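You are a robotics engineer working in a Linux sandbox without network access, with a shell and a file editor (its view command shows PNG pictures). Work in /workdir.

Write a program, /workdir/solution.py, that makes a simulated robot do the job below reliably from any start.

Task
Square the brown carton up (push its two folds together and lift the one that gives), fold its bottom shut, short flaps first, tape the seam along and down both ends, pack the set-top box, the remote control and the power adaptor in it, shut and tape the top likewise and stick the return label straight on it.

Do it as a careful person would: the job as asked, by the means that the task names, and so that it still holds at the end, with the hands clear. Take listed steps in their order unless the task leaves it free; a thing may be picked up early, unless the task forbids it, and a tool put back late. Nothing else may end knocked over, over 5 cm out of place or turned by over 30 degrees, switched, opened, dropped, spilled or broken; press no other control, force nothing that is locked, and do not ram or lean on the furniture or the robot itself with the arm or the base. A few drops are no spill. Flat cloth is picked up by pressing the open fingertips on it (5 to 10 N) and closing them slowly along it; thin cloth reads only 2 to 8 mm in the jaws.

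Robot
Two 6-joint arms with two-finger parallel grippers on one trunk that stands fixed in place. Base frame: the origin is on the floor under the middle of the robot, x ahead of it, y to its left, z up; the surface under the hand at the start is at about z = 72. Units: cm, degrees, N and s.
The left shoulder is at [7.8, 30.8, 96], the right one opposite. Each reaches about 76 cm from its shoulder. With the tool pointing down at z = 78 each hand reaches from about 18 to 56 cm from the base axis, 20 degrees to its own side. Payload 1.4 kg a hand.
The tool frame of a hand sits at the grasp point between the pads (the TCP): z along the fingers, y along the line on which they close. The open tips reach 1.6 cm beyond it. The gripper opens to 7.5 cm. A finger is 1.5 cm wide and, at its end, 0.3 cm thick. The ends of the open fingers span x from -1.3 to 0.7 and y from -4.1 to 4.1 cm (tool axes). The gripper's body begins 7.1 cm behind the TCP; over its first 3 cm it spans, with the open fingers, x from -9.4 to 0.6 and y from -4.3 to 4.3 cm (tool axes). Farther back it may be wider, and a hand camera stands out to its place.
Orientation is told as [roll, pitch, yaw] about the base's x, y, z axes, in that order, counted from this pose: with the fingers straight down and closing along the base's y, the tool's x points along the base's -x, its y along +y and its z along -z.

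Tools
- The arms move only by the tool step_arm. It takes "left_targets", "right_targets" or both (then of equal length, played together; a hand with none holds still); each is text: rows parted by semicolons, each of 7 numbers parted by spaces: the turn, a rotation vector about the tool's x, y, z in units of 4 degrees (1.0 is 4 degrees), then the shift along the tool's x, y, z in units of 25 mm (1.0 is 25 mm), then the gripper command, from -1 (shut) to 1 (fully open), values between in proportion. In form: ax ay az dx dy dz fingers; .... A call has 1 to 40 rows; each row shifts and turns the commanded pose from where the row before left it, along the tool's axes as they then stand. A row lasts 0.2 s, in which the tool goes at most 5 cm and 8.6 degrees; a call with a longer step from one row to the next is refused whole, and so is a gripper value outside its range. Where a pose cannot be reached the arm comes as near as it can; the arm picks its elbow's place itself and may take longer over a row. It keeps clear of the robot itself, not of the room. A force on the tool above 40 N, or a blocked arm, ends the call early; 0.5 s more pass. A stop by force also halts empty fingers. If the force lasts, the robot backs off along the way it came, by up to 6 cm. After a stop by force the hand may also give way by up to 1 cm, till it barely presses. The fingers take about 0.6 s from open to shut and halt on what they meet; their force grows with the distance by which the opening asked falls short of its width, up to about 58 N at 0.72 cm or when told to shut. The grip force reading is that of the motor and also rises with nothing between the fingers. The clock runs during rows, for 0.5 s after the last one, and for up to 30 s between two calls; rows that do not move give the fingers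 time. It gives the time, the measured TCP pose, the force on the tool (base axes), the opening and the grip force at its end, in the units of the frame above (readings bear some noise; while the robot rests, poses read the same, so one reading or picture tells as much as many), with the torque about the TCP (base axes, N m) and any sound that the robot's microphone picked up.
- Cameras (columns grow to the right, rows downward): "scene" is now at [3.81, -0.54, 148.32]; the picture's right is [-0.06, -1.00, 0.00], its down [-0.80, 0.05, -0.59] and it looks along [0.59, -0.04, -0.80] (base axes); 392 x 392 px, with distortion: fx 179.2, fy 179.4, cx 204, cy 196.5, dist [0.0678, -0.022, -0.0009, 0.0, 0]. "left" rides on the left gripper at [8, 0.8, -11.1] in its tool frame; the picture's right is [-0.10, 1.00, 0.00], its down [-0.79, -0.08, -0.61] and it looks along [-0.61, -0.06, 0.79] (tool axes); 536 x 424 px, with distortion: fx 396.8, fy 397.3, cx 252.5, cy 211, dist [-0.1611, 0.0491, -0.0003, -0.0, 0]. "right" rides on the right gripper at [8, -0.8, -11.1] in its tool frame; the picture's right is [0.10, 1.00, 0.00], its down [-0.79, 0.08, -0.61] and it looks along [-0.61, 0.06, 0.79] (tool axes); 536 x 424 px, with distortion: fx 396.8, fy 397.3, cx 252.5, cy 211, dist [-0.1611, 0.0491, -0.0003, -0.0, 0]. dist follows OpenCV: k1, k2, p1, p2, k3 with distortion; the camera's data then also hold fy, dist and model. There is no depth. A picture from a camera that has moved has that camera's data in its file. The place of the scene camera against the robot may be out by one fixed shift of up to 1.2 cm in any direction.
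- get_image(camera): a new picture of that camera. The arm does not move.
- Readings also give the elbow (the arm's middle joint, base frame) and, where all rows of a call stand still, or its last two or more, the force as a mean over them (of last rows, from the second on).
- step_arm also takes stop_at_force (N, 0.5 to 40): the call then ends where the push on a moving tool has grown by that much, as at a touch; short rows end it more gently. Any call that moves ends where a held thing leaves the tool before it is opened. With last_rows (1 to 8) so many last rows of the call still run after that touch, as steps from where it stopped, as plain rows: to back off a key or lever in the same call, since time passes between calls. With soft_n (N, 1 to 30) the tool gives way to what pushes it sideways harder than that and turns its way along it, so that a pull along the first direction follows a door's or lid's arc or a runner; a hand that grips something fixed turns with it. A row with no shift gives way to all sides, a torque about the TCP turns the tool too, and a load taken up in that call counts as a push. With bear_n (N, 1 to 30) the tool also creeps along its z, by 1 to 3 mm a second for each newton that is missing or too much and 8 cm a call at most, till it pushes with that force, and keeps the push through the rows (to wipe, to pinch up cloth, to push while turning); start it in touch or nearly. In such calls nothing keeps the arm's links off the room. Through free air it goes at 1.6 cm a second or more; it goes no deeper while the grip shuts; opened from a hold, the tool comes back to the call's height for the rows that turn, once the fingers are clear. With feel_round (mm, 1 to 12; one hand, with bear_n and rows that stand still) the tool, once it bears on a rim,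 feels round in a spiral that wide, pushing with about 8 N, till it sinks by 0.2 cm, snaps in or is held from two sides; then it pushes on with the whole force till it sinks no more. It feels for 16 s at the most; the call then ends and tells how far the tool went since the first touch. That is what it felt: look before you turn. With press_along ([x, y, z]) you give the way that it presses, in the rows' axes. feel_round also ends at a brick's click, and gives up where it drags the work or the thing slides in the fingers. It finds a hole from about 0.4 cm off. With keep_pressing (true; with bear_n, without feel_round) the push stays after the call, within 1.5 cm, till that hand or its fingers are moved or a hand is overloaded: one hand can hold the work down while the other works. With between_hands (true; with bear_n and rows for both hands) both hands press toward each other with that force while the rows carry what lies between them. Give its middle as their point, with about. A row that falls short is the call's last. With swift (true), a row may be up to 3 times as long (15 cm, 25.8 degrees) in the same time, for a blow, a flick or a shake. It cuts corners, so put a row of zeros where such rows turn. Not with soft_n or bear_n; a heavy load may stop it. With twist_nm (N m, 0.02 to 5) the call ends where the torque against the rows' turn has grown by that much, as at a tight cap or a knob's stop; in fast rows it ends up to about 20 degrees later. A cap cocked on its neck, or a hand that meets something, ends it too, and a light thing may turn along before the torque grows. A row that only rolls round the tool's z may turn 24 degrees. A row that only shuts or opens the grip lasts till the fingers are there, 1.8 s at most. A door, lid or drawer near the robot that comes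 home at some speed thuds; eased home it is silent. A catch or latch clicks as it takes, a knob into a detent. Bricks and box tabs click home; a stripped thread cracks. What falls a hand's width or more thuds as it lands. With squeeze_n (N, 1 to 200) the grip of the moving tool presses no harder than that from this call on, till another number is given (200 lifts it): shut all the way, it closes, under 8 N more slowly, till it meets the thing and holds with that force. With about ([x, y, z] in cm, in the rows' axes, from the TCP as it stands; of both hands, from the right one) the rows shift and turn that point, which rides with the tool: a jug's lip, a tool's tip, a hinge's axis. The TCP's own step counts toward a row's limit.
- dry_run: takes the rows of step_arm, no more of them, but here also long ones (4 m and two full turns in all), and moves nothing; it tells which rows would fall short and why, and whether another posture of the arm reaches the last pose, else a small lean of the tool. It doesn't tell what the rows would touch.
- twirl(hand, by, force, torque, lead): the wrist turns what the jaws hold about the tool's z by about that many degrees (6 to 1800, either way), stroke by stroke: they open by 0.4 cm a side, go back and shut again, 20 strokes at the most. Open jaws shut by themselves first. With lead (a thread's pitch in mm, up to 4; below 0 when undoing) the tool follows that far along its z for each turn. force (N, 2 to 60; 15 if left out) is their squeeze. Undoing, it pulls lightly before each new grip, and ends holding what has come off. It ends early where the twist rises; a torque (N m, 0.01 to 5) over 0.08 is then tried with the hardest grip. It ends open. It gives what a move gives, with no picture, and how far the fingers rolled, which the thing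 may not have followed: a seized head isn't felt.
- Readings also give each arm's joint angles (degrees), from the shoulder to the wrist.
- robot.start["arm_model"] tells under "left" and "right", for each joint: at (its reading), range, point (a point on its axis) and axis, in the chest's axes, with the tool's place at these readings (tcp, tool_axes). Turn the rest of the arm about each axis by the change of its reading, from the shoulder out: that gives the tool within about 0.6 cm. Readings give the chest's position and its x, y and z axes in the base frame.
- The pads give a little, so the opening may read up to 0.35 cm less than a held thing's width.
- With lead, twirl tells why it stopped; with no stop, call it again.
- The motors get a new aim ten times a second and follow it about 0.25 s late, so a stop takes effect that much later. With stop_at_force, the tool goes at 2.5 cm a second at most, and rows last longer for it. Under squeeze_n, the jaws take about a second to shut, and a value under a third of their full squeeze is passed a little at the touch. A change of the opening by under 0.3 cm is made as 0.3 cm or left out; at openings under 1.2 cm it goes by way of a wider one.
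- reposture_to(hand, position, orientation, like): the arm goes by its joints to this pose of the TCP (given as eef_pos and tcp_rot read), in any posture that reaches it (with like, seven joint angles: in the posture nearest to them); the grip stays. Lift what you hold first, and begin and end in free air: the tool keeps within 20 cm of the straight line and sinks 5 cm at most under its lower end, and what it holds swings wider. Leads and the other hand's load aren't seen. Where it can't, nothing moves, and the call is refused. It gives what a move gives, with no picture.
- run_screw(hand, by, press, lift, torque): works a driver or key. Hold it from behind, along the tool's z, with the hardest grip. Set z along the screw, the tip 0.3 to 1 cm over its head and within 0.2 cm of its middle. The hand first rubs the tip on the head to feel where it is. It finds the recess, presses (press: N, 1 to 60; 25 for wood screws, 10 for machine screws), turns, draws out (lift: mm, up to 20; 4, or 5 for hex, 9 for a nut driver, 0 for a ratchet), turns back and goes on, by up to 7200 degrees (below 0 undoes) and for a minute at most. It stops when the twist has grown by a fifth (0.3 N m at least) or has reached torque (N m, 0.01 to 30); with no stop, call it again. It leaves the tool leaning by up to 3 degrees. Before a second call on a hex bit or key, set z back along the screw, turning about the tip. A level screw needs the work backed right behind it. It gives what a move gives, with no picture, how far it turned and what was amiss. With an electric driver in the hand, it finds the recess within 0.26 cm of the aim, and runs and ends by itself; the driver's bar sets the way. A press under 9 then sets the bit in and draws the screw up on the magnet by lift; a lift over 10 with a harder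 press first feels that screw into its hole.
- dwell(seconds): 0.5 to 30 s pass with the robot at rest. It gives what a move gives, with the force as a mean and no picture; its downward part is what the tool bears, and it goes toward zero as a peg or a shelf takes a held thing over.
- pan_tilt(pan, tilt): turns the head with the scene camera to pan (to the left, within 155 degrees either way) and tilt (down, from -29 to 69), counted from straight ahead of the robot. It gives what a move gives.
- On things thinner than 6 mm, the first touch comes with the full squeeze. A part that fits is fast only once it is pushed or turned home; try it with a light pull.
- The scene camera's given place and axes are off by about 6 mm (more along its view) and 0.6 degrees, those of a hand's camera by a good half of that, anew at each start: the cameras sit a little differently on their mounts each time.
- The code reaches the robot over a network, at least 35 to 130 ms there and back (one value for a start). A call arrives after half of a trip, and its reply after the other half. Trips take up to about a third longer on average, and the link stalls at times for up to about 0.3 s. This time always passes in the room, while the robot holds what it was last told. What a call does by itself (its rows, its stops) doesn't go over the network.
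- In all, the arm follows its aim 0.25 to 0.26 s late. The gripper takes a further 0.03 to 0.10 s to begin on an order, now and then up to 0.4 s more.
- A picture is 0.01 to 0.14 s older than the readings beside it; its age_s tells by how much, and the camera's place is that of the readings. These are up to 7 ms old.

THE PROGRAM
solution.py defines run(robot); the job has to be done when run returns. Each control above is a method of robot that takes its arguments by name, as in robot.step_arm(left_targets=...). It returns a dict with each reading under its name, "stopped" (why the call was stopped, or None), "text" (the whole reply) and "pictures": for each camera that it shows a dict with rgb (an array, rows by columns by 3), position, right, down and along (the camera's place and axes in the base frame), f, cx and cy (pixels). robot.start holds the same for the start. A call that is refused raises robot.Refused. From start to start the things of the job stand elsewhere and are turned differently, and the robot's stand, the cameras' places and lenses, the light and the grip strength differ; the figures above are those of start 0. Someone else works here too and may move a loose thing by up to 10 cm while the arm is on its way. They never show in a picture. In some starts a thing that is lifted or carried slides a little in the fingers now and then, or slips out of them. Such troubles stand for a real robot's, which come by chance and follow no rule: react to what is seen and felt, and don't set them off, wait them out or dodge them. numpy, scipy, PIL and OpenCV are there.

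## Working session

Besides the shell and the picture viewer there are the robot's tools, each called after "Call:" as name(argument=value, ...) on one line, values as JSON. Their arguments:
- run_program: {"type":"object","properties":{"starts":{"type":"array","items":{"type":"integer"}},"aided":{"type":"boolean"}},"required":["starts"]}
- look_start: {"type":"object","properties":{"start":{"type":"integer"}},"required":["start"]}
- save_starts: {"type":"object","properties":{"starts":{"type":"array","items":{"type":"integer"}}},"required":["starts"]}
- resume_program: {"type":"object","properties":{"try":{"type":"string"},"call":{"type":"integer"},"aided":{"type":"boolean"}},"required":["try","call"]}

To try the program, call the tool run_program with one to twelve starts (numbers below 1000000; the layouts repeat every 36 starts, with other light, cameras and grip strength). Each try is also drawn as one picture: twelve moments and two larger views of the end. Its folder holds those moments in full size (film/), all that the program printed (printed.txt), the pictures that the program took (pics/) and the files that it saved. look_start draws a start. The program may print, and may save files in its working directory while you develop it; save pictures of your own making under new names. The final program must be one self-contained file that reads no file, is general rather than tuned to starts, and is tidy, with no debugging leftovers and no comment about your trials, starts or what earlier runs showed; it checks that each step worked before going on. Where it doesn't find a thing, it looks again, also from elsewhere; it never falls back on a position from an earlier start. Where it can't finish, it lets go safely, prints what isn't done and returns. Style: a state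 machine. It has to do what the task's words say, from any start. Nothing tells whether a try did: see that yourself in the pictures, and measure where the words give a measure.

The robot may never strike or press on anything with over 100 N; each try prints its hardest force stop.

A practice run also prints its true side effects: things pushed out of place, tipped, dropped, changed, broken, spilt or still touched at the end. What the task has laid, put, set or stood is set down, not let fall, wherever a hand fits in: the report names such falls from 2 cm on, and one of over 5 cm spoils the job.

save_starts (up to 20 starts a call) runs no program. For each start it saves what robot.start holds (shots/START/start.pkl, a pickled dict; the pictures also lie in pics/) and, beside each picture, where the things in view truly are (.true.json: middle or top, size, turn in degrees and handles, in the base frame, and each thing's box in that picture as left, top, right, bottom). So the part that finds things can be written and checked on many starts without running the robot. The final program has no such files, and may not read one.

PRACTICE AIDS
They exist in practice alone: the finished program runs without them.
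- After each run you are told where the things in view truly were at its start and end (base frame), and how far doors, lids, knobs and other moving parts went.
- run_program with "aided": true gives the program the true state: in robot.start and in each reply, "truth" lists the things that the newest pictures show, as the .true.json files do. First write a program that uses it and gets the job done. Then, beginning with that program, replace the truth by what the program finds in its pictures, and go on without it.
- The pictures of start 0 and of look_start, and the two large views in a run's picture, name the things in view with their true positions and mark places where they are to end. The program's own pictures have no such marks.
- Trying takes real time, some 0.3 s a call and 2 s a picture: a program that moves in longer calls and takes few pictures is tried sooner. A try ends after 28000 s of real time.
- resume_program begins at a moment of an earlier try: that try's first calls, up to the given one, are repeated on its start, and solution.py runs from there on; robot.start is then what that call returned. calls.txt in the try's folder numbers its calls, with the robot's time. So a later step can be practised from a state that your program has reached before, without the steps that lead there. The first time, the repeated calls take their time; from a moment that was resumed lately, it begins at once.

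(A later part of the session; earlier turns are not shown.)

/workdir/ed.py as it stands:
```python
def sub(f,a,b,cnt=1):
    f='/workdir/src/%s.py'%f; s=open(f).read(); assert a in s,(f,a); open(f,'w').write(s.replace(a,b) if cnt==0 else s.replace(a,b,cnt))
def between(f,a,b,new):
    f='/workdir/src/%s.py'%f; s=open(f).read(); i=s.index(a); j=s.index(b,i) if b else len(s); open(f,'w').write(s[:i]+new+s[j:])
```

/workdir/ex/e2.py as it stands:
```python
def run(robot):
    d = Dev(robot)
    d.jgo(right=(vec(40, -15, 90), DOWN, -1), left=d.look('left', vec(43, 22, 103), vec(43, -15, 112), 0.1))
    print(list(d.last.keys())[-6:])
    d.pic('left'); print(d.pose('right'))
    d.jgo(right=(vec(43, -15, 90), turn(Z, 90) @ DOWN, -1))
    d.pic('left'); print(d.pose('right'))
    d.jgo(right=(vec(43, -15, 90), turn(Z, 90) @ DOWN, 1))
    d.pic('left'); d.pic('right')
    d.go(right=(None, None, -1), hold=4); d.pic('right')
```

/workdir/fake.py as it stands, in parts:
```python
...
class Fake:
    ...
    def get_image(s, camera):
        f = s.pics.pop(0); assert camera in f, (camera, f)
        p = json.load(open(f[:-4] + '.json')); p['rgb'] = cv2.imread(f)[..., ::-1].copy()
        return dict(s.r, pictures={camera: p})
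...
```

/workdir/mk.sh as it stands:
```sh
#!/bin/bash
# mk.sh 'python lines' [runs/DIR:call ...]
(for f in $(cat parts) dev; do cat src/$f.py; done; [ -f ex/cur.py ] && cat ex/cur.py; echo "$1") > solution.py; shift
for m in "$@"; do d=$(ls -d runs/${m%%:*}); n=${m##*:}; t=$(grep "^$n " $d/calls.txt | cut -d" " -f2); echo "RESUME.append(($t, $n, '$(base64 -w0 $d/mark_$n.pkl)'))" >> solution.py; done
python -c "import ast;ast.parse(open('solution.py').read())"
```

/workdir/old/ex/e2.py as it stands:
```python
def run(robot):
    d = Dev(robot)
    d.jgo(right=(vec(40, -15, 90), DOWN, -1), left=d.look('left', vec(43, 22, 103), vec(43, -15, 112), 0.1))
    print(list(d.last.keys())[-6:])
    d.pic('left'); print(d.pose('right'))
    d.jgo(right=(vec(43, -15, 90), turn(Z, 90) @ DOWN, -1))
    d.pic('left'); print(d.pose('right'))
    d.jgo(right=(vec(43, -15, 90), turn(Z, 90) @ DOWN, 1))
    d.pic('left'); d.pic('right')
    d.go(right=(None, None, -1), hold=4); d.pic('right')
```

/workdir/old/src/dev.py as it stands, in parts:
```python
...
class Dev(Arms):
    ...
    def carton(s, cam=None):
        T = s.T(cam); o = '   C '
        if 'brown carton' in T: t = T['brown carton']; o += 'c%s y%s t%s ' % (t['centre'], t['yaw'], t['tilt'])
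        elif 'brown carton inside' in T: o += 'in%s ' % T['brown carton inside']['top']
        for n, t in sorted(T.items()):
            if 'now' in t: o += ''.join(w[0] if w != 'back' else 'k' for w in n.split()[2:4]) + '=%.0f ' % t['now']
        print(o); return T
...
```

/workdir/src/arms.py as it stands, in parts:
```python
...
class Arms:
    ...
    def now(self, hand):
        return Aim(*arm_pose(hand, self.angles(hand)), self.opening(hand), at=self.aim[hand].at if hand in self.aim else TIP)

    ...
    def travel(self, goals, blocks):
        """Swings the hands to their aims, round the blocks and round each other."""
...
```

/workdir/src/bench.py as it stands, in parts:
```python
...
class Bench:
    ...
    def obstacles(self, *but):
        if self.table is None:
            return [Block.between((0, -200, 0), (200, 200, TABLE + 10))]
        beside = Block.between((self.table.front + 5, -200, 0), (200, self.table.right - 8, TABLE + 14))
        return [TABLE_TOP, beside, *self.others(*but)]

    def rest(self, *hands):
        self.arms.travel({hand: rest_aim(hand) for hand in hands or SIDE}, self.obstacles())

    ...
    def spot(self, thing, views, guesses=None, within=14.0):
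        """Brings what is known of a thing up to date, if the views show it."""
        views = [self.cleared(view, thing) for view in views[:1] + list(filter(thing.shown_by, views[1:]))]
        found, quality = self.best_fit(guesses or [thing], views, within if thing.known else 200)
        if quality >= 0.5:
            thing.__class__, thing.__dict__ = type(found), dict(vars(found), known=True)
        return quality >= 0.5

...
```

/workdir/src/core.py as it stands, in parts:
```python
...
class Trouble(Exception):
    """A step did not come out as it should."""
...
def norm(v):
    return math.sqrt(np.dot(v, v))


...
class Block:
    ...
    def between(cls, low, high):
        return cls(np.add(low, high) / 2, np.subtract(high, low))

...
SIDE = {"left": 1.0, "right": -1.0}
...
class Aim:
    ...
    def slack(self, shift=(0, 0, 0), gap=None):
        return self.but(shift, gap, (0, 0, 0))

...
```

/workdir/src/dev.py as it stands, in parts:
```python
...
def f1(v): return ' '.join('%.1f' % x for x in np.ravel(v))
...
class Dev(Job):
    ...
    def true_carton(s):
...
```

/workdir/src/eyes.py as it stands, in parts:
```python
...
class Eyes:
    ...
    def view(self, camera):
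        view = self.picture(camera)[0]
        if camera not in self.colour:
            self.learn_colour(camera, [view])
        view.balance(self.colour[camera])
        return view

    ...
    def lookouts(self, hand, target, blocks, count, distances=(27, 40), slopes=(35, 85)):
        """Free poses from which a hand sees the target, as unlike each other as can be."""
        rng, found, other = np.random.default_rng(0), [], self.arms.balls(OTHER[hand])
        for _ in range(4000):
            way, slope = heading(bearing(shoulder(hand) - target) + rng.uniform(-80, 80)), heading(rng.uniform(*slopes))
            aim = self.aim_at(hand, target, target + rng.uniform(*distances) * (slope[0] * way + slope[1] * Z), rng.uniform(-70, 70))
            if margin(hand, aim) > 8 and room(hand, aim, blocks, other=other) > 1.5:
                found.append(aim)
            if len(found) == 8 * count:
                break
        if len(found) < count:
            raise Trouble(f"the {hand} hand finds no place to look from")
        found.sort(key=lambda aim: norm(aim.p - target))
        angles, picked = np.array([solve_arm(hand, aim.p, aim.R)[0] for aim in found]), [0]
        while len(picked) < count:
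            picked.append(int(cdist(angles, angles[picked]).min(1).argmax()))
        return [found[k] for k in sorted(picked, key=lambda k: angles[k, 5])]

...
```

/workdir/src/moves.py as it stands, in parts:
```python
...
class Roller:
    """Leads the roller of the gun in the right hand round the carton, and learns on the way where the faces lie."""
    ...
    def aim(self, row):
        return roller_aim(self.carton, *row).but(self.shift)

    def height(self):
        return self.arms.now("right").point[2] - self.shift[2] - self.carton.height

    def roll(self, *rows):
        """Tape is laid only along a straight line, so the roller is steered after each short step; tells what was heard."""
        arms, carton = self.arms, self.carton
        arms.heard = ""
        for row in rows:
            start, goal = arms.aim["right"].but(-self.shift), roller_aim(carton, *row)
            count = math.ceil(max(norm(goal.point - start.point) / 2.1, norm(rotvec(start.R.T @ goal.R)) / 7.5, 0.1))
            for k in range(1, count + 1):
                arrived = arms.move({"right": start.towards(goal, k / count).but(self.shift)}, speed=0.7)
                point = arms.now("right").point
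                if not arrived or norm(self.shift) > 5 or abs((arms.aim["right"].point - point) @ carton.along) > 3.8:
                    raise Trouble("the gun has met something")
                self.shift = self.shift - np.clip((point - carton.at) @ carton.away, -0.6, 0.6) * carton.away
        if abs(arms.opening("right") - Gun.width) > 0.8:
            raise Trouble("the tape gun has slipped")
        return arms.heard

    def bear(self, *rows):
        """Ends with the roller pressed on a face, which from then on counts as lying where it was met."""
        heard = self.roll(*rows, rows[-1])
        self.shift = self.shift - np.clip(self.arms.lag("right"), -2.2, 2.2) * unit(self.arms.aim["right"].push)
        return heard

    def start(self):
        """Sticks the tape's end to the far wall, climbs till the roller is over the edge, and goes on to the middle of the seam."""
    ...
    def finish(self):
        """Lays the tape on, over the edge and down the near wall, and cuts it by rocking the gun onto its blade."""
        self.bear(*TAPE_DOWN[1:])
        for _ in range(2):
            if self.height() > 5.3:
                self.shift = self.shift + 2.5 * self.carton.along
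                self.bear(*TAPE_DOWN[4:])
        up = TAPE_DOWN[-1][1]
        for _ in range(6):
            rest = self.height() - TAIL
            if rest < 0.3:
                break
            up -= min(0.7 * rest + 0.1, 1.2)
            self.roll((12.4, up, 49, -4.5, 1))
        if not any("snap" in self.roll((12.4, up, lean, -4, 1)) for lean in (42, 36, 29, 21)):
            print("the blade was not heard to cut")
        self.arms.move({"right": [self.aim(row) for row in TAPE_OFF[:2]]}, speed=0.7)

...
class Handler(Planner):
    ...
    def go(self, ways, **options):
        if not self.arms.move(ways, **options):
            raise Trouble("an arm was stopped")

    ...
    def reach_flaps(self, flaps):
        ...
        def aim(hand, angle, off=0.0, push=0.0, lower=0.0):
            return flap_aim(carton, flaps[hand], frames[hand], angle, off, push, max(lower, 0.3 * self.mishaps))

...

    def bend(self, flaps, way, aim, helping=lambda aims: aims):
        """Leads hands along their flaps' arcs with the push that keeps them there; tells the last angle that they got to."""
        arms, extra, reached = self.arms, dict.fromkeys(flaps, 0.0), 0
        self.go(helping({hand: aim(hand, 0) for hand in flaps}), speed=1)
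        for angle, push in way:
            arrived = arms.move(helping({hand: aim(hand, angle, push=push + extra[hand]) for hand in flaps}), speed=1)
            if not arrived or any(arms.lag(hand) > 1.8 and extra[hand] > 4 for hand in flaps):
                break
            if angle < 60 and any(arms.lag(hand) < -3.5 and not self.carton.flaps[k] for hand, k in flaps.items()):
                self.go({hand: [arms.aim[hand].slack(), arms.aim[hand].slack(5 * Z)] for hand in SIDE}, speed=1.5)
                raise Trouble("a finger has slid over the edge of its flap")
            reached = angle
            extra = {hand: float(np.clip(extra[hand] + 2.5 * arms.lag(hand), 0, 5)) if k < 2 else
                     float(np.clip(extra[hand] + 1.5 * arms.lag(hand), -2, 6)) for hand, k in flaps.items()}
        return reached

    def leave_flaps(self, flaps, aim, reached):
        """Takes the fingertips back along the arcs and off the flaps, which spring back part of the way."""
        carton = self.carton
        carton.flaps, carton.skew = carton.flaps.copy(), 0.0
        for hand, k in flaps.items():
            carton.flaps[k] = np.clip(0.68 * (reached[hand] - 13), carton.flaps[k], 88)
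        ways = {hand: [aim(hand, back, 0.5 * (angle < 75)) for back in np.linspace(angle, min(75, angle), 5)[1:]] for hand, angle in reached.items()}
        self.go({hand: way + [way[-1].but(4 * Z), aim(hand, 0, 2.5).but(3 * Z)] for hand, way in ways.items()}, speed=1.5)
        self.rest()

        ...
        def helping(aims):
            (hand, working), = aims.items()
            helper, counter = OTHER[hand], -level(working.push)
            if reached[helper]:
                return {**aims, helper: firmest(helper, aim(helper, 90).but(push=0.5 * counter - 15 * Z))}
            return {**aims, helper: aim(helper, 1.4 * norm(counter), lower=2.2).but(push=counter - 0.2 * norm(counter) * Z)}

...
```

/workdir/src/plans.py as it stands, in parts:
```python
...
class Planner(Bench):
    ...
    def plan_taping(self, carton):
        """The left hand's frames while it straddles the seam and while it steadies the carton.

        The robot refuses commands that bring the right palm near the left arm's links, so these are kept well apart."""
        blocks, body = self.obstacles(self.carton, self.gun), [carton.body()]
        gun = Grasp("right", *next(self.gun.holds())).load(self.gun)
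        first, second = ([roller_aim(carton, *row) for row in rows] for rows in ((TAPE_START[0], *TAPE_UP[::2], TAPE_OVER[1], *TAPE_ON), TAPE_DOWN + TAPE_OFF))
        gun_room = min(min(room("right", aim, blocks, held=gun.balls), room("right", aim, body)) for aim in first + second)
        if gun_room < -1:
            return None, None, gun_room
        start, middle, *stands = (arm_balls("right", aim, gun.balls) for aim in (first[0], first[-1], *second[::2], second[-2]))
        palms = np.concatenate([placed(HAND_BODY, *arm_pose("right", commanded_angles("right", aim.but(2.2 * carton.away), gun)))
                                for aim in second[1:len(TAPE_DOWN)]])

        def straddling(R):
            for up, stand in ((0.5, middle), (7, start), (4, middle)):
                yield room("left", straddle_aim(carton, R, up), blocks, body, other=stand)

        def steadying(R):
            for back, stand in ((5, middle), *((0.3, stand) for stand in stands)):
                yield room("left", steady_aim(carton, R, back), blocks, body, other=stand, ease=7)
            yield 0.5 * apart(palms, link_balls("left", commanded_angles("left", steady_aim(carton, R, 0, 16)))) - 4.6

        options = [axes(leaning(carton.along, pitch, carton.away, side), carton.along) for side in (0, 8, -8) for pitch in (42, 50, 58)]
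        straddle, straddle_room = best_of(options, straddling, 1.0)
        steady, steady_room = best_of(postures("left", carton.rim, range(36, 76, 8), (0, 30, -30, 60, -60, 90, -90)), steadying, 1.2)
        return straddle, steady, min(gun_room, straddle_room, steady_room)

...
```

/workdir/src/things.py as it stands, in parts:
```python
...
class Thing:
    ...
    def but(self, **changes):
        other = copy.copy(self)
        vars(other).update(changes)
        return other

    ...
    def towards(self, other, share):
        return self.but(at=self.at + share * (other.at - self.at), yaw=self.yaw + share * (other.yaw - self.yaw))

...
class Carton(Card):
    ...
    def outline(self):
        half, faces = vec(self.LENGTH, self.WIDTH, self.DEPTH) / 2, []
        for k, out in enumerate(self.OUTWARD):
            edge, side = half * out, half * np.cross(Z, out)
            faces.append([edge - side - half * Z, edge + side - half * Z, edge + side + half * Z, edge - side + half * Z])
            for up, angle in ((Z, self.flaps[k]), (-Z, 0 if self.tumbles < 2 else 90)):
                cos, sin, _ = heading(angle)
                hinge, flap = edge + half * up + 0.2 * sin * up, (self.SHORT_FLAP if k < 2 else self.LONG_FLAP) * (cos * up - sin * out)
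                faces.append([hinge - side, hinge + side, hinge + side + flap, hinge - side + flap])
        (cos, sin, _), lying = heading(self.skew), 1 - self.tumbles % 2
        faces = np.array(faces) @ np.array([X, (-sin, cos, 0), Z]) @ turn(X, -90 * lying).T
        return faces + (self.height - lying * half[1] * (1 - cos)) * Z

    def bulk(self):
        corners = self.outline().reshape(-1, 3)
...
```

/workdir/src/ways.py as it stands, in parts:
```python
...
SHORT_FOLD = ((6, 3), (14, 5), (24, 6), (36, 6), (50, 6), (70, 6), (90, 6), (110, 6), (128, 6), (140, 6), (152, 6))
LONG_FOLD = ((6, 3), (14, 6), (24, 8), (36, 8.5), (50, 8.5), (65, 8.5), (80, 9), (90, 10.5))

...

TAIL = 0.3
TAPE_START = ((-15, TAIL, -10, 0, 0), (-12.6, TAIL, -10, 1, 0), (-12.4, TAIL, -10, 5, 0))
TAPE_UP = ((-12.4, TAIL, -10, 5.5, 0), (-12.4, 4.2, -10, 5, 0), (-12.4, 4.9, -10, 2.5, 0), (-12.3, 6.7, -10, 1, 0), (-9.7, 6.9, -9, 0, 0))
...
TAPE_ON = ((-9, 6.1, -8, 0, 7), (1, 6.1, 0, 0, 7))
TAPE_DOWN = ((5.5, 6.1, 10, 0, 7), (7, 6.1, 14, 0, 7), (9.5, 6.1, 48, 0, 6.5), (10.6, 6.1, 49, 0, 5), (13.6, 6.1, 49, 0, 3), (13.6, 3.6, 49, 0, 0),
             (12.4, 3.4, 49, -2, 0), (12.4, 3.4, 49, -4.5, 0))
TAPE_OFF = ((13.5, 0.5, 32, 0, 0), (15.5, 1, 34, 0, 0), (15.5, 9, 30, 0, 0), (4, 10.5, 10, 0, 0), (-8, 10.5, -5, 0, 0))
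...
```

```bash
cd /workdir && cat > /tmp/e.py <<'EOF'
from ed import *
sub('moves','''        self.bear(*TAPE_DOWN[1:])
        for _ in range(2):
            if self.height() > 5.3:
                self.shift = self.shift + 2.5 * self.carton.along
                self.bear(*TAPE_DOWN[4:])
        up = TAPE_DOWN[-1][1]
        for _ in range(6):''','''        self.roll(*TAPE_DOWN[1:])
        up = BELOW_EDGE
        for along, push in ((13.6, 0), (13.6, 0), (13, -1), (12.4, -2), (12.4, -3.2)):
            self.roll((along, up, 49, push, 0))
            up -= np.clip(self.height() - BELOW_EDGE, -0.3, 1)
        self.bear((12.4, up, 49, -4.5, 0))
        for _ in range(6):''')
sub('ways','''TAIL = 0.3
''','''TAIL, BELOW_EDGE = 0.3, 3.6
''')
sub('ways','''(13.6, 6.1, 49, 0, 3), (13.6, 3.6, 49, 0, 0),
             (12.4, 3.4, 49, -2, 0), (12.4, 3.4, 49, -4.5, 0))''','''(13.6, 6.1, 49, 0, 3))''')
sub('plans','''TAPE_DOWN + TAPE_OFF))''','''(*TAPE_DOWN, (13.6, BELOW_EDGE, 49), *TAPE_OFF)))''')
EOF
python - < /tmp/e.py; grep -n "second" src/plans.py | head; sed -n 107,122p src/plans.py
mkdir -p ex; cat > ex/cur.py <<'EOF'
_roll2 = Roller.roll
def roll2(s, *rows):
    h = ''
    for row in rows:
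        h += _roll2(s, row)
        a = s.arms; c = s.carton; F = np.array([c.along, c.away, Z])
        if row[0] > 10: print('\n', f1(row), '->', f1(F @ (a.now('right').point - c.centre)), end='')
    return h
Roller.roll = roll2
_bend = Dev.bend
def bend2(s, flaps, way, aim, *r):
    mv = s.arms.move
    def move(*a, **k):
        ok = mv(*a, **k); s.arms.robot.get_image(camera='scene')
        for h, kk in flaps.items():
            hinge, out, L = s.carton.hinge(kk); d = s.arms.now(h).tip - hinge; e = s.arms.aim[h].tip - hinge
            print('\n', h, kk, 'r%.1f a%.0f (aim r%.1f a%.0f) push %.0f' % (math.hypot(d @ out, d[2]), math.degrees(math.atan2(-d @ out, d[2])), math.hypot(e @ out, e[2]), math.degrees(math.atan2(-e @ out, e[2])), norm(s.arms.aim[h].push)), s.true_carton(), end='')
        return ok
    s.arms.move = move
    try: return _bend(s, flaps, way, aim, *r)
    finally: del s.arms.move
Dev.bend = bend2
EOF
./mk.sh "MOST_TROUBLES=0; STOP_AT=['tumble', ('fold_long',2)]" 170_start20:323 170_start21:271
```

```text
106:        first, second = ([roller_aim(carton, *row) for row in rows] for rows in ((TAPE_START[0], *TAPE_UP[::2], TAPE_OVER[1], *TAPE_ON), (*TAPE_DOWN, (13.6, BELOW_EDGE, 49), *TAPE_OFF)))
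107:        gun_room = min(min(room("right", aim, blocks, held=gun.balls), room("right", aim, body)) for aim in first + second)
110:        start, middle, *stands = (arm_balls("right", aim, gun.balls) for aim in (first[0], first[-1], *second[::2], second[-2]))
112:                                for aim in second[1:len(TAPE_DOWN)]])
144:        pressing, second = best_of(postures("right", carton.rim, range(8, 50, 8), (0, 45, -45) if first > 0 else (0,)),
147:        return pinch_frame(side, slant, peeling), laying, across, pressing, min(first, second)
        gun_room = min(min(room("right", aim, blocks, held=gun.balls), room("right", aim, body)) for aim in first + second)
        if gun_room < -1:
            return None, None, gun_room
        start, middle, *stands = (arm_balls("right", aim, gun.balls) for aim in (first[0], first[-1], *second[::2], second[-2]))
        palms = np.concatenate([placed(HAND_BODY, *arm_pose("right", commanded_angles("right", aim.but(2.2 * carton.away), gun)))
                                for aim in second[1:len(TAPE_DOWN)]])

        def straddling(R):
            for up, stand in ((0.5, middle), (7, start), (4, middle)):
                yield room("left", straddle_aim(carton, R, up), blocks, body, other=stand)

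        def steadying(R):
            for back, stand in ((5, middle), *((0.3, stand) for stand in stands)):
                yield room("left", steady_aim(carton, R, back), blocks, body, other=stand, ease=7)
            yield 0.5 * apart(palms, link_balls("left", commanded_angles("left", steady_aim(carton, R, 0, 16)))) - 4.6
```

Call:
resume_program(try="170_start20", call=323, aided=true)

```text
start 20: the program ran to its end; ended at 630 s after 69 calls; force stops 0; side effects: rt carton back bottom is still touched; rt gun is still touched; picture: runs/171_start20/film.png
truly, at the start (base frame, cm): brown carton middle [54.0, -18.7, 72.2], turned -90.0 degrees; set-top box middle [46.5, -0.7, 73.4], turned -4.0 degrees; brown carton inside top [49.8, -18.7, 79.8], turned -90.0 degrees; remote control middle [54.5, 8.3, 73.0], turned 3.0 degrees; power adaptor middle [55.8, -2.2, 73.5], turned -91.0 degrees; return label middle [68.8, 2.8, 79.5], turned -90.0 degrees; brown carton front bottom flap middle [45.4, -18.7, 72.2], turned to 0.0 degrees (shut 90.0, open 0.0); brown carton left bottom flap middle [45.8, -15.2, 72.8], turned to 0.0 degrees (shut 90.0, open 0.0); brown carton back bottom flap middle [45.4, -33.7, 73.1], turned to 0.0 degrees (shut 90.0, open 0.0); brown carton left wall middle [54.0, -15.2, 72.8], turned to 2.0 degrees (shut 90.0, open 0.0); brown carton back wall middle [54.0, -33.7, 73.1], turned to 178.0 degrees (shut 90.0, open 0.0); brown carton left top flap middle [62.2, -15.2, 72.8], turned to 0.0 degrees (shut 90.0, open 0.0); brown carton front top flap middle [62.6, -18.7, 72.2], turned to 0.0 degrees (shut 90.0, open 0.0); brown carton back top flap middle [62.6, -33.7, 73.1], turned to 0.0 degrees (shut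 90.0, open 0.0); blue tape gun middle [58.4, -56.8, 74.9], turned 10.0 degrees
truly, at the end (base frame, cm): brown carton middle [38.7, -22.8, 84.4], turned -49.0 degrees; brown carton inside top [44.5, -17.8, 88.6], turned -49.0 degrees; power adaptor middle [43.0, -59.4, 73.5], turned -135.0 degrees; brown carton back bottom flap middle [47.9, -15.8, 89.2], turned to 90.4 degrees (shut 90.0, open 0.0); blue tape gun middle [32.1, 0.1, 101.9], turned -52.0 degrees; brown carton left bottom flap middle [39.8, -12.5, 88.2], turned to 99.5 degrees (shut 90.0, open 0.0); brown carton front bottom flap middle [41.6, -20.3, 89.2], turned to 90.4 degrees (shut 90.0, open 0.0); brown carton right bottom flap middle [49.7, -23.5, 88.6], turned to 93.3 degrees (shut 90.0, open 0.0); brown carton back top flap middle [50.9, -13.2, 75.8], turned to -3.2 degrees (shut 90.0, open 0.0); brown carton right wall middle [52.1, -26.5, 84.4], turned to 87.4 degrees (shut 90.0, open 0.0); brown carton right top flap middle [52.0, -26.5, 76.1], turned to 0.0 degrees (shut 90.0, open 0.0)
truly, parts that move: brown carton front bottom flap turns from 90 (shut) to 0 (open) degrees: 0 at the start, 0 to 90.6 on the way, 90.4 at the end; brown carton left bottom flap turns from 90 (shut) to 0 (open) degrees: 0 at the start, 0 to 163.7 on the way, 99.5 at the end; brown carton back bottom flap turns from 90 (shut) to 0 (open) degrees: 0 at the start, 0 to 90.4 on the way, 90.4 at the end; brown carton left wall turns from 90 (shut) to 0 (open) degrees: 2 at the start, 2 to 135 on the way, 87.4 at the end; brown carton back wall turns from 90 (shut) to 0 (open) degrees: 178 at the start, 45 to 178 on the way, 92.6 at the end; brown carton left top flap turns from 90 (shut) to 0 (open) degrees: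 0 at the start, 0 to 0 on the way, -0 at the end; brown carton front top flap turns from 90 (shut) to 0 (open) degrees: 0 at the start, -3.3 to 5 on the way, 4.4 at the end; brown carton back top flap turns from 90 (shut) to 0 (open) degrees: 0 at the start, -11.8 to 4.4 on the way, -3.2 at the end
b0.4/-0.1 b0.0/6.1 
 10.6 6.1 49.0 0.0 5.0 -> 9.9 0.1 6.2#389 right the arm would meet the other arm; short by; ROLL aim 13.9 0.1 4.6 now 13.9 0.1 4.6 shift -0.4 1.0 0.0 push 0.0 0.0 0.0 tape: the gun has met something
gave up
323 tape: T1 @46,-16,131 e[0.2 1.1 0.0 0.7] w87/90 f100,93,90,90
Not done: shut and tape its bottom
```

Call:
resume_program(try="170_start21", call=271, aided=true)

```text
start 21: the program ran to its end; ended at 535 s after 68 calls; force stops 0; side effects: none; picture: runs/172_start21/film.png
truly, at the start (base frame, cm): brown carton middle [52.1, -21.0, 72.2], turned -73.0 degrees; set-top box middle [44.8, -0.1, 73.4], turned -6.0 degrees; brown carton inside top [48.0, -22.2, 79.8], turned -73.0 degrees; remote control middle [44.2, 10.3, 73.0], turned -160.0 degrees; power adaptor middle [57.4, 0.1, 73.5], turned -74.0 degrees; return label middle [65.2, 0.2, 79.5], turned -93.0 degrees; brown carton left bottom flap middle [43.2, -20.0, 72.8], turned to 0.0 degrees (shut 90.0, open 0.0); brown carton front bottom flap middle [43.8, -23.5, 72.2], turned to 0.0 degrees (shut 90.0, open 0.0); brown carton back bottom flap middle [48.1, -37.9, 73.1], turned to 0.0 degrees (shut 90.0, open 0.0); brown carton left wall middle [51.1, -17.6, 72.8], turned to 2.0 degrees (shut 90.0, open 0.0); brown carton back wall middle [56.4, -35.4, 73.1], turned to 178.0 degrees (shut 90.0, open 0.0); brown carton left top flap middle [59.0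, -15.3, 72.8], turned to 0.0 degrees (shut 90.0, open 0.0); brown carton front top flap middle [60.3, -18.5, 72.2], turned to 0.0 degrees (shut 90.0, open 0.0); brown carton back top flap middle [64.7, -32.9, 73.1], turned to 0.0 degrees (shut 90.0, open 0.0)
truly, at the end (base frame, cm): set-top box middle [44.4, -57.7, 73.4], turned -1.0 degrees; return label middle [65.2, 0.2, 79.5], turned -93.0 degrees; blue tape gun middle [42.1, -39.2, 74.9], turned 46.0 degrees; brown carton left top flap middle [38.2, -26.9, 78.8], turned to -0.2 degrees (shut 90.0, open 0.0); brown carton left bottom flap middle [41.4, -21.9, 90.1], turned to 97.3 degrees (shut 90.0, open 0.0); brown carton front top flap middle [49.9, -32.7, 81.4], turned to 0.9 degrees (shut 90.0, open 0.0); brown carton back wall middle [48.3, -15.3, 83.4], turned to 92.6 degrees (shut 90.0, open 0.0)
truly, parts that move: brown carton left bottom flap turns from 90 (shut) to 0 (open) degrees: 0 at the start, 0 to 161.1 on the way, 97.3 at the end; brown carton front bottom flap turns from 90 (shut) to 0 (open) degrees: 0 at the start, 0 to 90.7 on the way, 53.2 at the end; brown carton back bottom flap turns from 90 (shut) to 0 (open) degrees: 0 at the start, 0 to 16.3 on the way, 3.3 at the end; brown carton left wall turns from 90 (shut) to 0 (open) degrees: 2 at the start, 2 to 135 on the way, 87.4 at the end; brown carton back wall turns from 90 (shut) to 0 (open) degrees: 178 at the start, 45 to 178 on the way, 92.6 at the end; brown carton left top flap turns from 90 (shut) to 0 (open) degrees: 0 at the start, -0.2 to 0 on the way, -0.2 at the end; brown carton front top flap turns from 90 (shut) to 0 (open) degrees: 0 at the start, 0 to 3.9 on the way, 0.9 at the end; brown carton back top flap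 turns from 90 (shut) to 0 (open) degrees: 0 at the start, -2.8 to 10 on the way, 1.5 at the end

 left 3 r5.2 a-13 (aim r5.3 a-12) push 0 T1 @47,-16,135 e[-0.1 0.4 0.0 -1.0] w88/90 f98,92,0,0
 left 3 r5.1 a-7 (aim r5.3 a-5) push 3 T1 @47,-16,135 e[-0.4 0.3 0.0 -0.6] w89/90 f98,92,3,5
 left 3 r4.7 a2 (aim r5.3 a3) push 6 T1 @47,-16,135 e[-0.4 0.4 0.0 0.2] w89/90 f98,92,6,11
 left 3 r4.4 a9 (aim r5.4 a14) push 8 T1 @47,-16,135 e[-0.3 0.5 0.0 0.6] w89/90 f98,92,8,16
 left 3 r3.2 a13 (aim r5.4 a26) push 9 T1 @47,-16,135 e[-0.2 0.6 0.0 0.6] w89/90 f98,92,9,16
 left 3 r1.2 a15 (aim r5.5 a41) push 9 T1 @47,-16,135 e[-0.1 0.8 0.0 0.6] w89/90 f98,92,10,9
 left 3 r0.8 a126 (aim r5.6 a57) push 9 T1 @47,-16,135 e[0.5 1.2 0.0 0.6] w89/90 f98,92,8,4
 left 3 r2.4 a153 (aim r5.7 a74) push 7 T1 @47,-16,135 e[0.9 1.5 0.0 -0.2] w88/90 f98,92,6,4
 left 3 r4.4 a164 (aim r5.7 a85) push 8 T1 @47,-16,135 e[1.1 1.7 0.0 -0.2] w87/90 f98,92,4,4lag-4.7..0.3>90 
 right 2 r5.5 a-28 (aim r5.2 a-6) push 0 T1 @47,-16,135 e[2.3 2.2 -0.5 -8.8] w87/90 f98,92,7,4
 right 2 r5.4 a-19 (aim r5.2 a0) push 3 T1 @47,-16,135 e[2.1 2.0 -0.6 -9.6] w87/90 f98,92,12,4
 right 2 r5.4 a6 (aim r5.2 a8) push 9 T1 @47,-16,135 e[0.8 2.1 -1.0 -18.4] w87/90 f98,92,28,4
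 right 2 r7.9 a33 (aim r5.3 a19) push 11 T1 @47,-16,135 e[-1.6 2.3 -1.8 -49.8] w89/90 f98,92,34,4
 right 2 r9.6 a43 (aim r5.4 a31) push 9 T1 @47,-16,135 e[-2.5 1.6 -1.8 -59.7] w91/90 f98,92,31,4
 right 2 r9.4 a47 (aim r5.5 a46) push 7 T1 @47,-16,135 e[-2.6 1.4 -1.5 -59.7] w92/90 f98,92,36,4
 right 2 r8.7 a56 (aim r5.6 a61) push 7 T1 @47,-16,135 e[-2.7 1.3 -1.5 -59.7] w92/90 f98,92,60,4
 right 2 r7.6 a71 (aim r5.7 a76) push 9 T1 @47,-16,135 e[-2.6 2.0 -1.5 -59.7] w91/90 f98,92,90,4
 right 2 r7.2 a76 (aim r5.7 a86) push 11 T1 @47,-16,135 e[-2.6 2.2 -1.5 -59.7] w90/90 f98,92,90,4lag-1.7..1.8>90 a long flap does not go down
271 fold_long: T1 @51,-25,203 e[1.3 -2.7 -2.0 15.4] w87/90 f97,-,53,-
Not done: shut and tape its bottom
```

```bash
cd /workdir && sed -n 68,126p src/arms.py; grep -n "short by" -r runs/171_start20/printed.txt | head -3
```

```text
    def resync(self, hand):
        """Takes up the measured pose as the one to go on from."""
        self.sent[hand], self.aim[hand] = self.reading(hand), self.now(hand).but(gap=self.gap[hand])
        self.last_q[hand], self.lead[hand] = self.angles(hand), np.zeros(6)

    def command(self, hand, aim):
        q = np.clip(solve_arm(hand, aim.p, aim.R)[0], SAFE_LOW - 3, SAFE_HIGH + 3)
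        self.lead[hand] = np.clip(self.lead[hand] + 2.0 * (q - self.last_q[hand]), -FRICTION_LAG, FRICTION_LAG)
        self.last_q[hand] = q
        q = q + bend(hand, q, aim, self.load[hand]) - self.offset[hand] + self.lead[hand] + self.trim[hand]
        return arm_pose(hand, np.clip(q, SAFE_LOW, SAFE_HIGH))

    def rows(self, steps):
        """For equally long lists of aims the rows to send, each with the pose that it commands."""
        rows, poses = {hand: [] for hand in steps}, {hand: [self.sent[hand]] for hand in steps}
        for aims in zip(*steps.values()):
            legs = {hand: (*poses[hand][-1], *self.command(hand, aim)) for hand, aim in zip(steps, aims)}
            parts = max(math.ceil(max(norm(p - p0) / 4.8, norm(rotvec(R0.T @ R)) / 8.3, 0.1)) for p0, R0, p, R in legs.values())
            for (hand, (p0, R0, p, R)), aim in zip(legs.items(), aims):
                self.gap[hand] = self.gap[hand] if aim.gap is None else aim.gap
                self.aim[hand], spin = aim.but(gap=self.gap[hand]), rotvec(R0.T @ R) / parts
                for k in range(1, parts + 1):
                    shift = poses[hand][-1][1].T @ (p - p0) / parts
                    rows[hand].append(" ".join("%.5f" % v for v in (*spin / 4, *shift / 2.5, 2 * self.gap[hand] / WIDEST - 1)))
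                    poses[hand].append((p0 + (p - p0) * k / parts, R0 @ from_rotvec(spin * k)))
        return {hand: list(zip(rows[hand], poses[hand][1:])) for hand in steps}

    def send(self, targets):
        try:
            self.reply = self.robot.step_arm(**targets)
        except self.robot.Refused as refusal:
            if "may have moved" in str(refusal):
                self.dwell(0.5)
                for hand in SIDE:
                    self.resync(hand)
            raise Trouble(str(refusal)) from refusal

    def play(self, steps, slack=3.0):
        """Runs equally long lists of aims; False if the robot stopped early or ended far short of them.

        After a stop the robot goes on from the measured poses of both hands, after a shortfall from that of the one.
        It may take a firm push for a block; hands that are at their aims then push again, less firmly."""
        rows = self.rows(steps)
        for first in range(0, len(next(iter(rows.values()))), 40):
            part = {hand: rows[hand][first:first + 40] for hand in steps}
            self.send({hand + "_targets": "; ".join(row for row, _ in part[hand]) for hand in steps})
            self.sent.update({hand: part[hand][-1][1] for hand in steps})
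            self.heard += "".join(line for line in self.reply["text"].splitlines() if "heard" in line)
            stop = self.reply["stopped"] or ""
            short = [hand for hand in SIDE if stop or f"{hand} hand out of reach" in self.reply["text"]]
            for hand in short:
                self.resync(hand)
            if short:
                ends = {hand: aims[-1].but(push=(0.75 if stop else 1) * aims[-1].push) for hand, aims in steps.items()}
                if stop and "blocked" not in stop or any(norm(self.now(hand).p - aim.p) > slack for hand, aim in ends.items()):
                    return False
                return slack < 3 or self.play({hand: [aim] * 3 for hand, aim in ends.items()}, 2.5 if stop else 1.0)
        return True

2: 10.6 6.1 49.0 0.0 5.0 -> 9.9 0.1 6.2#389 right the arm would meet the other arm; short by; ROLL aim 13.9 0.1 4.6 now 13.9 0.1 4.6 shift -0.4 1.0 0.0 push 0.0 0.0 0.0 tape: the gun has met something
```

```bash
cd /workdir && cat > /tmp/e.py <<'EOF'
from ed import *
sub('moves','''                arrived = arms.move({"right": start.towards(goal, k / count).but(self.shift)}, speed=0.7)
                point = arms.now("right").point
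                if not arrived or norm(self.shift) > 5 or abs((arms.aim["right"].point - point) @ carton.along) > 3.8:''',
'''                aim = start.towards(goal, k / count).but(self.shift)
                arms.move({"right": aim}, speed=0.7)
                point = arms.now("right").point
                if arms.reply["stopped"] or norm(self.shift) > 5 or abs((aim.point - point) @ carton.along) > 3.8:''')
sub('moves','''push, max(lower, 0.3 * self.mishaps))''','''push, lower + 0.3 * self.mishaps * (flaps[hand] < 2))''')
between('moves','''    def bend(self, flaps, way, aim, helping''','''    def leave_flaps(''','''    def bend(self, flaps, way, aim, helping=lambda aims: aims):
        """Leads hands along their flaps' arcs with the push that keeps them there; tells the last angle that they got to.

        A long flap is stiff, so the fingertip is also steered against sliding towards its hinge."""
        arms, carton, reached = self.arms, self.carton, 0
        extra, lower = dict.fromkeys(flaps, 0.0), dict.fromkeys(flaps, 0.0)
        self.go(helping({hand: aim(hand, 0) for hand in flaps}), speed=1)
        for angle, push in way:
            arrived = arms.move(helping({hand: aim(hand, angle, push=push + extra[hand], lower=lower[hand]) for hand in flaps}), speed=1)
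            if not arrived or any(arms.lag(hand) > 1.8 and extra[hand] > 4 for hand in flaps):
                break
            for hand, k in flaps.items():
                lag, slid = arms.lag(hand), (k >= 2) * (carton.from_hinge(k, aim(hand, angle).tip) - carton.from_hinge(k, arms.now(hand).tip))
                if angle < 60 and not carton.flaps[k] and (lag < -3.5 or slid > 2.8):
                    self.go({hand: [arms.aim[hand].slack(), arms.aim[hand].slack(5 * Z)] for hand in SIDE}, speed=1.5)
                    raise Trouble("a finger has slid from its place on a flap")
                extra[hand] = np.clip(extra[hand] + 2.5 * lag, 0, 5) if k < 2 else np.clip(extra[hand] + 1.5 * lag, -2, 6)
                lower[hand] = np.clip(lower[hand] - 1.1 * slid, np.interp(angle, (50, 80), (-2.2, -0.5)), 0.5)
            reached = angle
        return reached

''')
sub('things','''self.SHORT_FLAP if k < 2 else self.LONG_FLAP

''','''self.SHORT_FLAP if k < 2 else self.LONG_FLAP

    def from_hinge(self, k, point):
        hinge, out, _ = self.hinge(k)
        return math.hypot((point - hinge) @ out, point[2] - hinge[2])

''')
sub('ways','''((6, 3), (14, 6), (24, 8), (36, 8.5), (50, 8.5),''','''((6, 3), (13, 6), (20, 7.5), (28, 8.5), (38, 8.5), (50, 8.5),''')
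# locate: skip a hand that finds no place to look from
sub('eyes','''        if len(found) < count:
            raise Trouble(f"the {hand} hand finds no place to look from")
        found.sort(''','''        if len(found) < count:
            raise NoLookout(f"the {hand} hand finds no place to look from")
        found.sort(''')
EOF
grep -n "lookouts" src/*.py | cut -c1-170; grep -n "class Trouble" -B2 -A3 src/core.py; grep -n "^import\|^from" src/core.py; grep -n "class Feeder" -A45 src/things.py; grep -n "class Label" -A14 src/things.py;  grep -v "arm can" runs/170_start22/printed.txt | grep -A12 -i "peel" | cut -c1-300; grep -v "arm can" runs/170_start34/printed.txt | cut -c1-250 | tail -32
```

```text
src/bench.py:102:                for aim in self.eyes.lookouts(hand, target, self.obstacles(), 2, (30, 48), (25, 80)):
src/eyes.py:72:    def lookouts(self, hand, target, blocks, count, distances=(27, 40), slopes=(35, 85)):
src/eyes.py:96:            for aim in self.lookouts(hand, level(flat.at, flat.height), blocks, 8):
src/job.py:276:        self.come_to(feeder, {"left": self.eyes.lookouts("left", feeder.point(0 * X), self.obstacles(), 1, (20, 38), (28, 80))[0]})
20-
21-
22:class Trouble(Exception):
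23-    """A step did not come out as it should."""
24-
25-
2:import collections
3:import copy
4:import functools
5:import itertools
6:import math
8:import cv2
9:import numpy as np
10:from scipy.optimize import least_squares
11:from scipy.sparse.csgraph import dijkstra
12:from scipy.spatial.distance import cdist
13:from scipy.spatial.transform import Rotation
305:class Feeder(Label):
306-    """The feeder is known by the label that lies on it."""
307-
308-    name, yaws, height, spread = "label feeder", range(-90, 90, 4), 79.5, (2.0, 2.0, 5.0)
309-
310-    def outline(self):
311-        return np.array([sheet(-5, 5, 3, self.height, self.height)])
312-
313-    def bulk(self):
314-        label = Block.between((-6, -4, self.height - 1.5), (5, 4, self.height + 1))
315-        return [Block.between((-2.9, -6, TABLE), (9.2, 6, self.height)), *[label] * self.shows]
316-
317-
318-class Table:
319-    """The edges of the table and the leaflet that leans at its back."""
320-
321-    def __init__(self, view):
322-        spots = plan_spots(TABLE)
323-        green = view.open & (np.abs(view.pinkness) < 0.05) & (np.abs(view.warmth) < 0.05) & (view.light > 0.55)
324-        top = spots[patches(plan(view, green, TABLE), 100)]
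325-        self.front, self.right = np.percentile(top[:, :2], 0.1, axis=0)
326-        self.back, self.left = np.percentile(top[:, :2], 99.9, axis=0)
327-        paper = plan(view, neutral(view) * (view.light > 0.6) * view.open, TABLE)
328-        paper = spots[patches(paper * (self.inside(spots) > 0.5) * (spots[..., 0] > self.front + 38), 150)]
329-        foot = paper[paper[:, 0] < paper[:, 0].min() + 8]
330-        board = Block.between((0, foot[:, 1].min() - 1, 0), (24, foot[:, 1].max() + 1, 32))
331-        self.leaflet = board.placed(vec(foot[:, 0].min() - 0.5, 0, TABLE), turn(Y, 28))
332-
333-    def inside(self, points):
334-        """How far points lie within the edges."""
335-        x, y = points[..., 0], points[..., 1]
336-        return np.min([x - self.front, self.back - x, self.left - y, y - self.right], 0)
337-
338-
339-def patches(image, area):
340-    """The patches of a plan that cover at least so many square centimetres."""
341-    mask = cv2.morphologyEx((image > 0.5).astype(np.uint8), cv2.MORPH_OPEN, np.ones((4, 4)))
342-    _, labels, stats, _ = cv2.connectedComponentsWithStats(mask)
343-    found = (labels > 0) & (stats[labels, cv2.CC_STAT_AREA] * PLAN_STEP ** 2 >= area)
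344-    if not found.any():
345-        raise Trouble("the table is not in sight")
346-    return found
347-
348-
349-def fitted(thing, looks, reaches=(2.5, 1.5, 1.0, 0.7, 0.5)):
350-    """The thing, set onto its edges in the looks."""
287:class Label(Thing):
288-    """Its x runs from the end that is pinched, and may be raised, to the other one."""
289-
290-    name, spread, raised, pressed = "label", (2.0, 2.0, 8.0), 0.0, False
291-    yaws = property(lambda self: self.yaw + np.arange(-30, 31, 5.0))
292-    PINCH = -3.3 * X
293-
294-    def outline(self):
295-        return np.array([sheet(-5 + 0.2 * self.raised, -1.7, 3, self.height + self.raised, self.height),
296-                         sheet(-1.7, 5, 3, self.height, self.height)])
297-
298-    def point(self, spot):
299-        return level(self.at, self.height) + self.R @ spot
300-
301-    def look(self, view):
875 peel; 896 stick; 910 peel; 930 stick; STOP 960 F -1.9 1.8 3.0 / -0.5 0.7 -0.6 row 1 (left hand): force at 42 N
944 peel; 962 stick; STOP 990 F -3.9 1.1 3.0 / -0.3 0.4 -0.5 row 1 (left hand): force at 40 N
975 peel; 992 stick; 1005 peel; 1018 stick; 1035 press: L[-0.9 -3.8 5.0] y2 t0
1056 return_gun; The carton is packed, taped and labelled.
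120 tumble: T0 @43,-15,85 e[0.3 -0.0 -4.6 0.8] w90/94 f-,-0,0,0
135 tumble: T1 @43,-15,87 e[0.6 0.2 0.0 2.6] w90/90 f-,-0,0,0
137 fetch_gun; lag-1.7..-0.1>152 161 fold_short: T1 @43,-15,86 e[0.6 0.5 0.0 2.1] w88/90 f-,91,0,0
lag-0.6..-0.0>90 lag-1.6..-0.0>90 a long flap does not go down
184 fold_long: T1 @48,-17,130 e[-0.2 -0.4 0.0 1.2] w89/90 f-,91,3,-
lag-1.6..-0.1>90 a long flap does not go down
235 fold_long: T1 @47,-16,134 e[-0.3 -0.3 0.0 0.6] w88/90 f97,91,4,-
lag-1.3..0.2>90 a long flap does not go down
275 fold_long: ?
lag-3.3..-0.1>90 a long flap does not go down
302 fold_long: T1 @47,-16,138 e[-0.5 -0.4 0.0 3.2] w88/90 f97,91,8,-
lag-0.7..-0.0>90 341 fold_long: T1 @46,-17,139 e[0.3 -0.2 0.0 3.2] w90/90 f97,91,51,54
b0.1/0.5 b0.0/6.1 b-0.2/4.4 #460 snap; 383 tape: T1 @46,-16,135 e[0.3 0.5 0.0 -0.8] w89/90 f97,95,91,91
463 check_tape: T1 @46,-17,139 e[0.1 -0.2 0.0 3.4] w89/90 f97,95,91,91
473 tumble: T1 @45,-15,95 e[-0.4 0.1 4.5 -1.3] w89/90 f-,93,-,-
503 tumble: T2 @45,-15,85 e[0.1 0.1 2.8 1.3] w89/90 f-,1,-,8
519 tumble: T3 @45,-15,84 e[0.3 0.2 0.2 0.7] w89/90 f-,1,-,8
521 pack: T3 @45,-15,86 e[1.5 -0.3 0.2 -0.6] w89/90 f-1,1,0,7 set[0.1 -3.1 2.3 -1]
554 pack: T3 @44,-14,87 e[-0.1 0.4 0.2 -0.4] w89/90 f-1,1,0,7 set[-0.6 -2.5 2.1 3] rem[0.4 4.0 1.7 0]
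603 pack: T3 @44,-14,87 e[0.3 0.2 0.2 0.1] w89/90 f-1,1,0,7 set[-0.4 -2.9 2.1 3] rem[0.5 3.6 1.7 -0] pow[0.8 -1.5 5.0 -89]
663 pack: T3 @44,-14,87 e[0.3 0.3 0.2 0.1] w89/90 f-,1,-,7 set[-0.4 -2.9 2.1 3] rem[0.5 3.6 1.7 -0] pow[0.8 -1.5 5.0 -89]
lag0.1..2.1>24 664 fold_short: T3 @44,-15,87 e[0.0 -0.0 0.2 1.3] w89/90 f-,1,-,7
lag0.0..2.6>24 680 fold_short: T3 @44,-15,88 e[0.3 0.1 0.2 2.7] w89/90 f-,1,-,7
lag-1.4..0.7>90 lag-1.5..0.3>90 a long flap does not go down
699 fold_long: T3 @43,-24,135 e[0.8 -0.3 0.2 2.1] w89/90 f1,-1,6,57
lag-6.9..-0.8>90 a long flap does not go down
746 fold_long: T3 @38,-27,128 e[0.8 -0.4 0.2 1.0] w89/90 f1,-1,6,67
lag-5.8..-0.6>90 a long flap does not go down
773 fold_long: T3 @40,-23,133 e[0.8 -0.3 0.2 1.3] w89/90 f1,-1,6,68
fold_long: a finger has slid over the edge of its flap
816 fold_long: T3 @45,-19,132 e[5.0 3.5 0.2 -9.2] w89/90 f1,-1,6,68
Not done: shut and tape its top
```

```bash
cd /workdir && python - <<'EOF'
s=open('/tmp/e.py').read()
s=s[:s.index("# locate: skip")]
s+='''
between('bench',"""                for aim in self.eyes.lookouts(hand, target, self.obstacles(), 2,""","""                self.rest(hand)
        if not (isinstance""","""                with contextlib.suppress(Trouble):
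                    for aim in self.eyes.lookouts(hand, target, self.obstacles(), 2, (30, 48), (25, 80)):
                        self.arms.travel({hand: aim}, self.obstacles())
                        if self.spot(thing, [self.eyes.view(hand)], guesses, 200):
                            return
""")
sub('core',"import copy\\n","import contextlib\\nimport copy\\n")
sub('job',"self.carton.flaps[:2].any()","self.carton.flaps[:2].min() > 40")
sub('job',"for back in (0, 0.6):","for back in (0, 0.3, 0.7):")
'''
open('/tmp/e2.py','w').write(s)
EOF
python - < /tmp/e2.py; sed -n 96,112p src/bench.py
cat > ex/cur.py <<'EOF'
_bend = Dev.bend
def bend2(s, flaps, way, aim, *r):
    mv = s.arms.move; log = []
    def move(*a, **k):
        ok = mv(*a, **k)
        for h, kk in flaps.items():
            if kk >= 2: log.append(s.carton.from_hinge(kk, s.arms.now(h).tip))
        return ok
    s.arms.move = move
    try: return _bend(s, flaps, way, aim, *r)
    finally:
        del s.arms.move
        if log: print('r[%s]' % f1(log), end=' ')
Dev.bend = bend2
EOF
./mk.sh "MOST_TROUBLES=5; STOP_AT=[('tumble',4),('fold_long',4),('tape',4)]"; grep -n "tumble:" runs/170_start2[01]/printed.txt | cut -c1-80
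```

```text
        views = self.views()
        if self.spot(thing, views, guesses, 200):
            return
        for hand in SIDE:
            if hand not in self.held:
                target = level(thing.at, TABLE) if thing.known else vec(self.table.front + 25, self.table.left - 44 + 24 * SIDE[hand], TABLE)
                with contextlib.suppress(Trouble):
                    for aim in self.eyes.lookouts(hand, target, self.obstacles(), 2, (30, 48), (25, 80)):
                        self.arms.travel({hand: aim}, self.obstacles())
                        if self.spot(thing, [self.eyes.view(hand)], guesses, 200):
                            return
                self.rest(hand)
        if not (isinstance(thing, Item) and self.spot(thing, views, [thing.rolled()])):
            raise Trouble(f"the {thing.name} is not to be seen")

    def missing(self, thing, views):
        """Whether the views show a thing's place, and in it some bare table instead of the thing."""
runs/170_start20/printed.txt:7:165 tumble: T0 @45,-15,85 e[-0.3 -0.0 -4.6 1.9] w
runs/170_start20/printed.txt:8:179 tumble: T1 @45,-15,86 e[-0.1 -0.0 0.0 3.0] w8
runs/170_start21/printed.txt:10:198 tumble: T0 @47,-15,85 e[-0.5 0.2 -4.6 1.9] w
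runs/170_start21/printed.txt:11:214 tumble: T1 @47,-15,88 e[-0.2 0.4 0.0 4.8] w9
```

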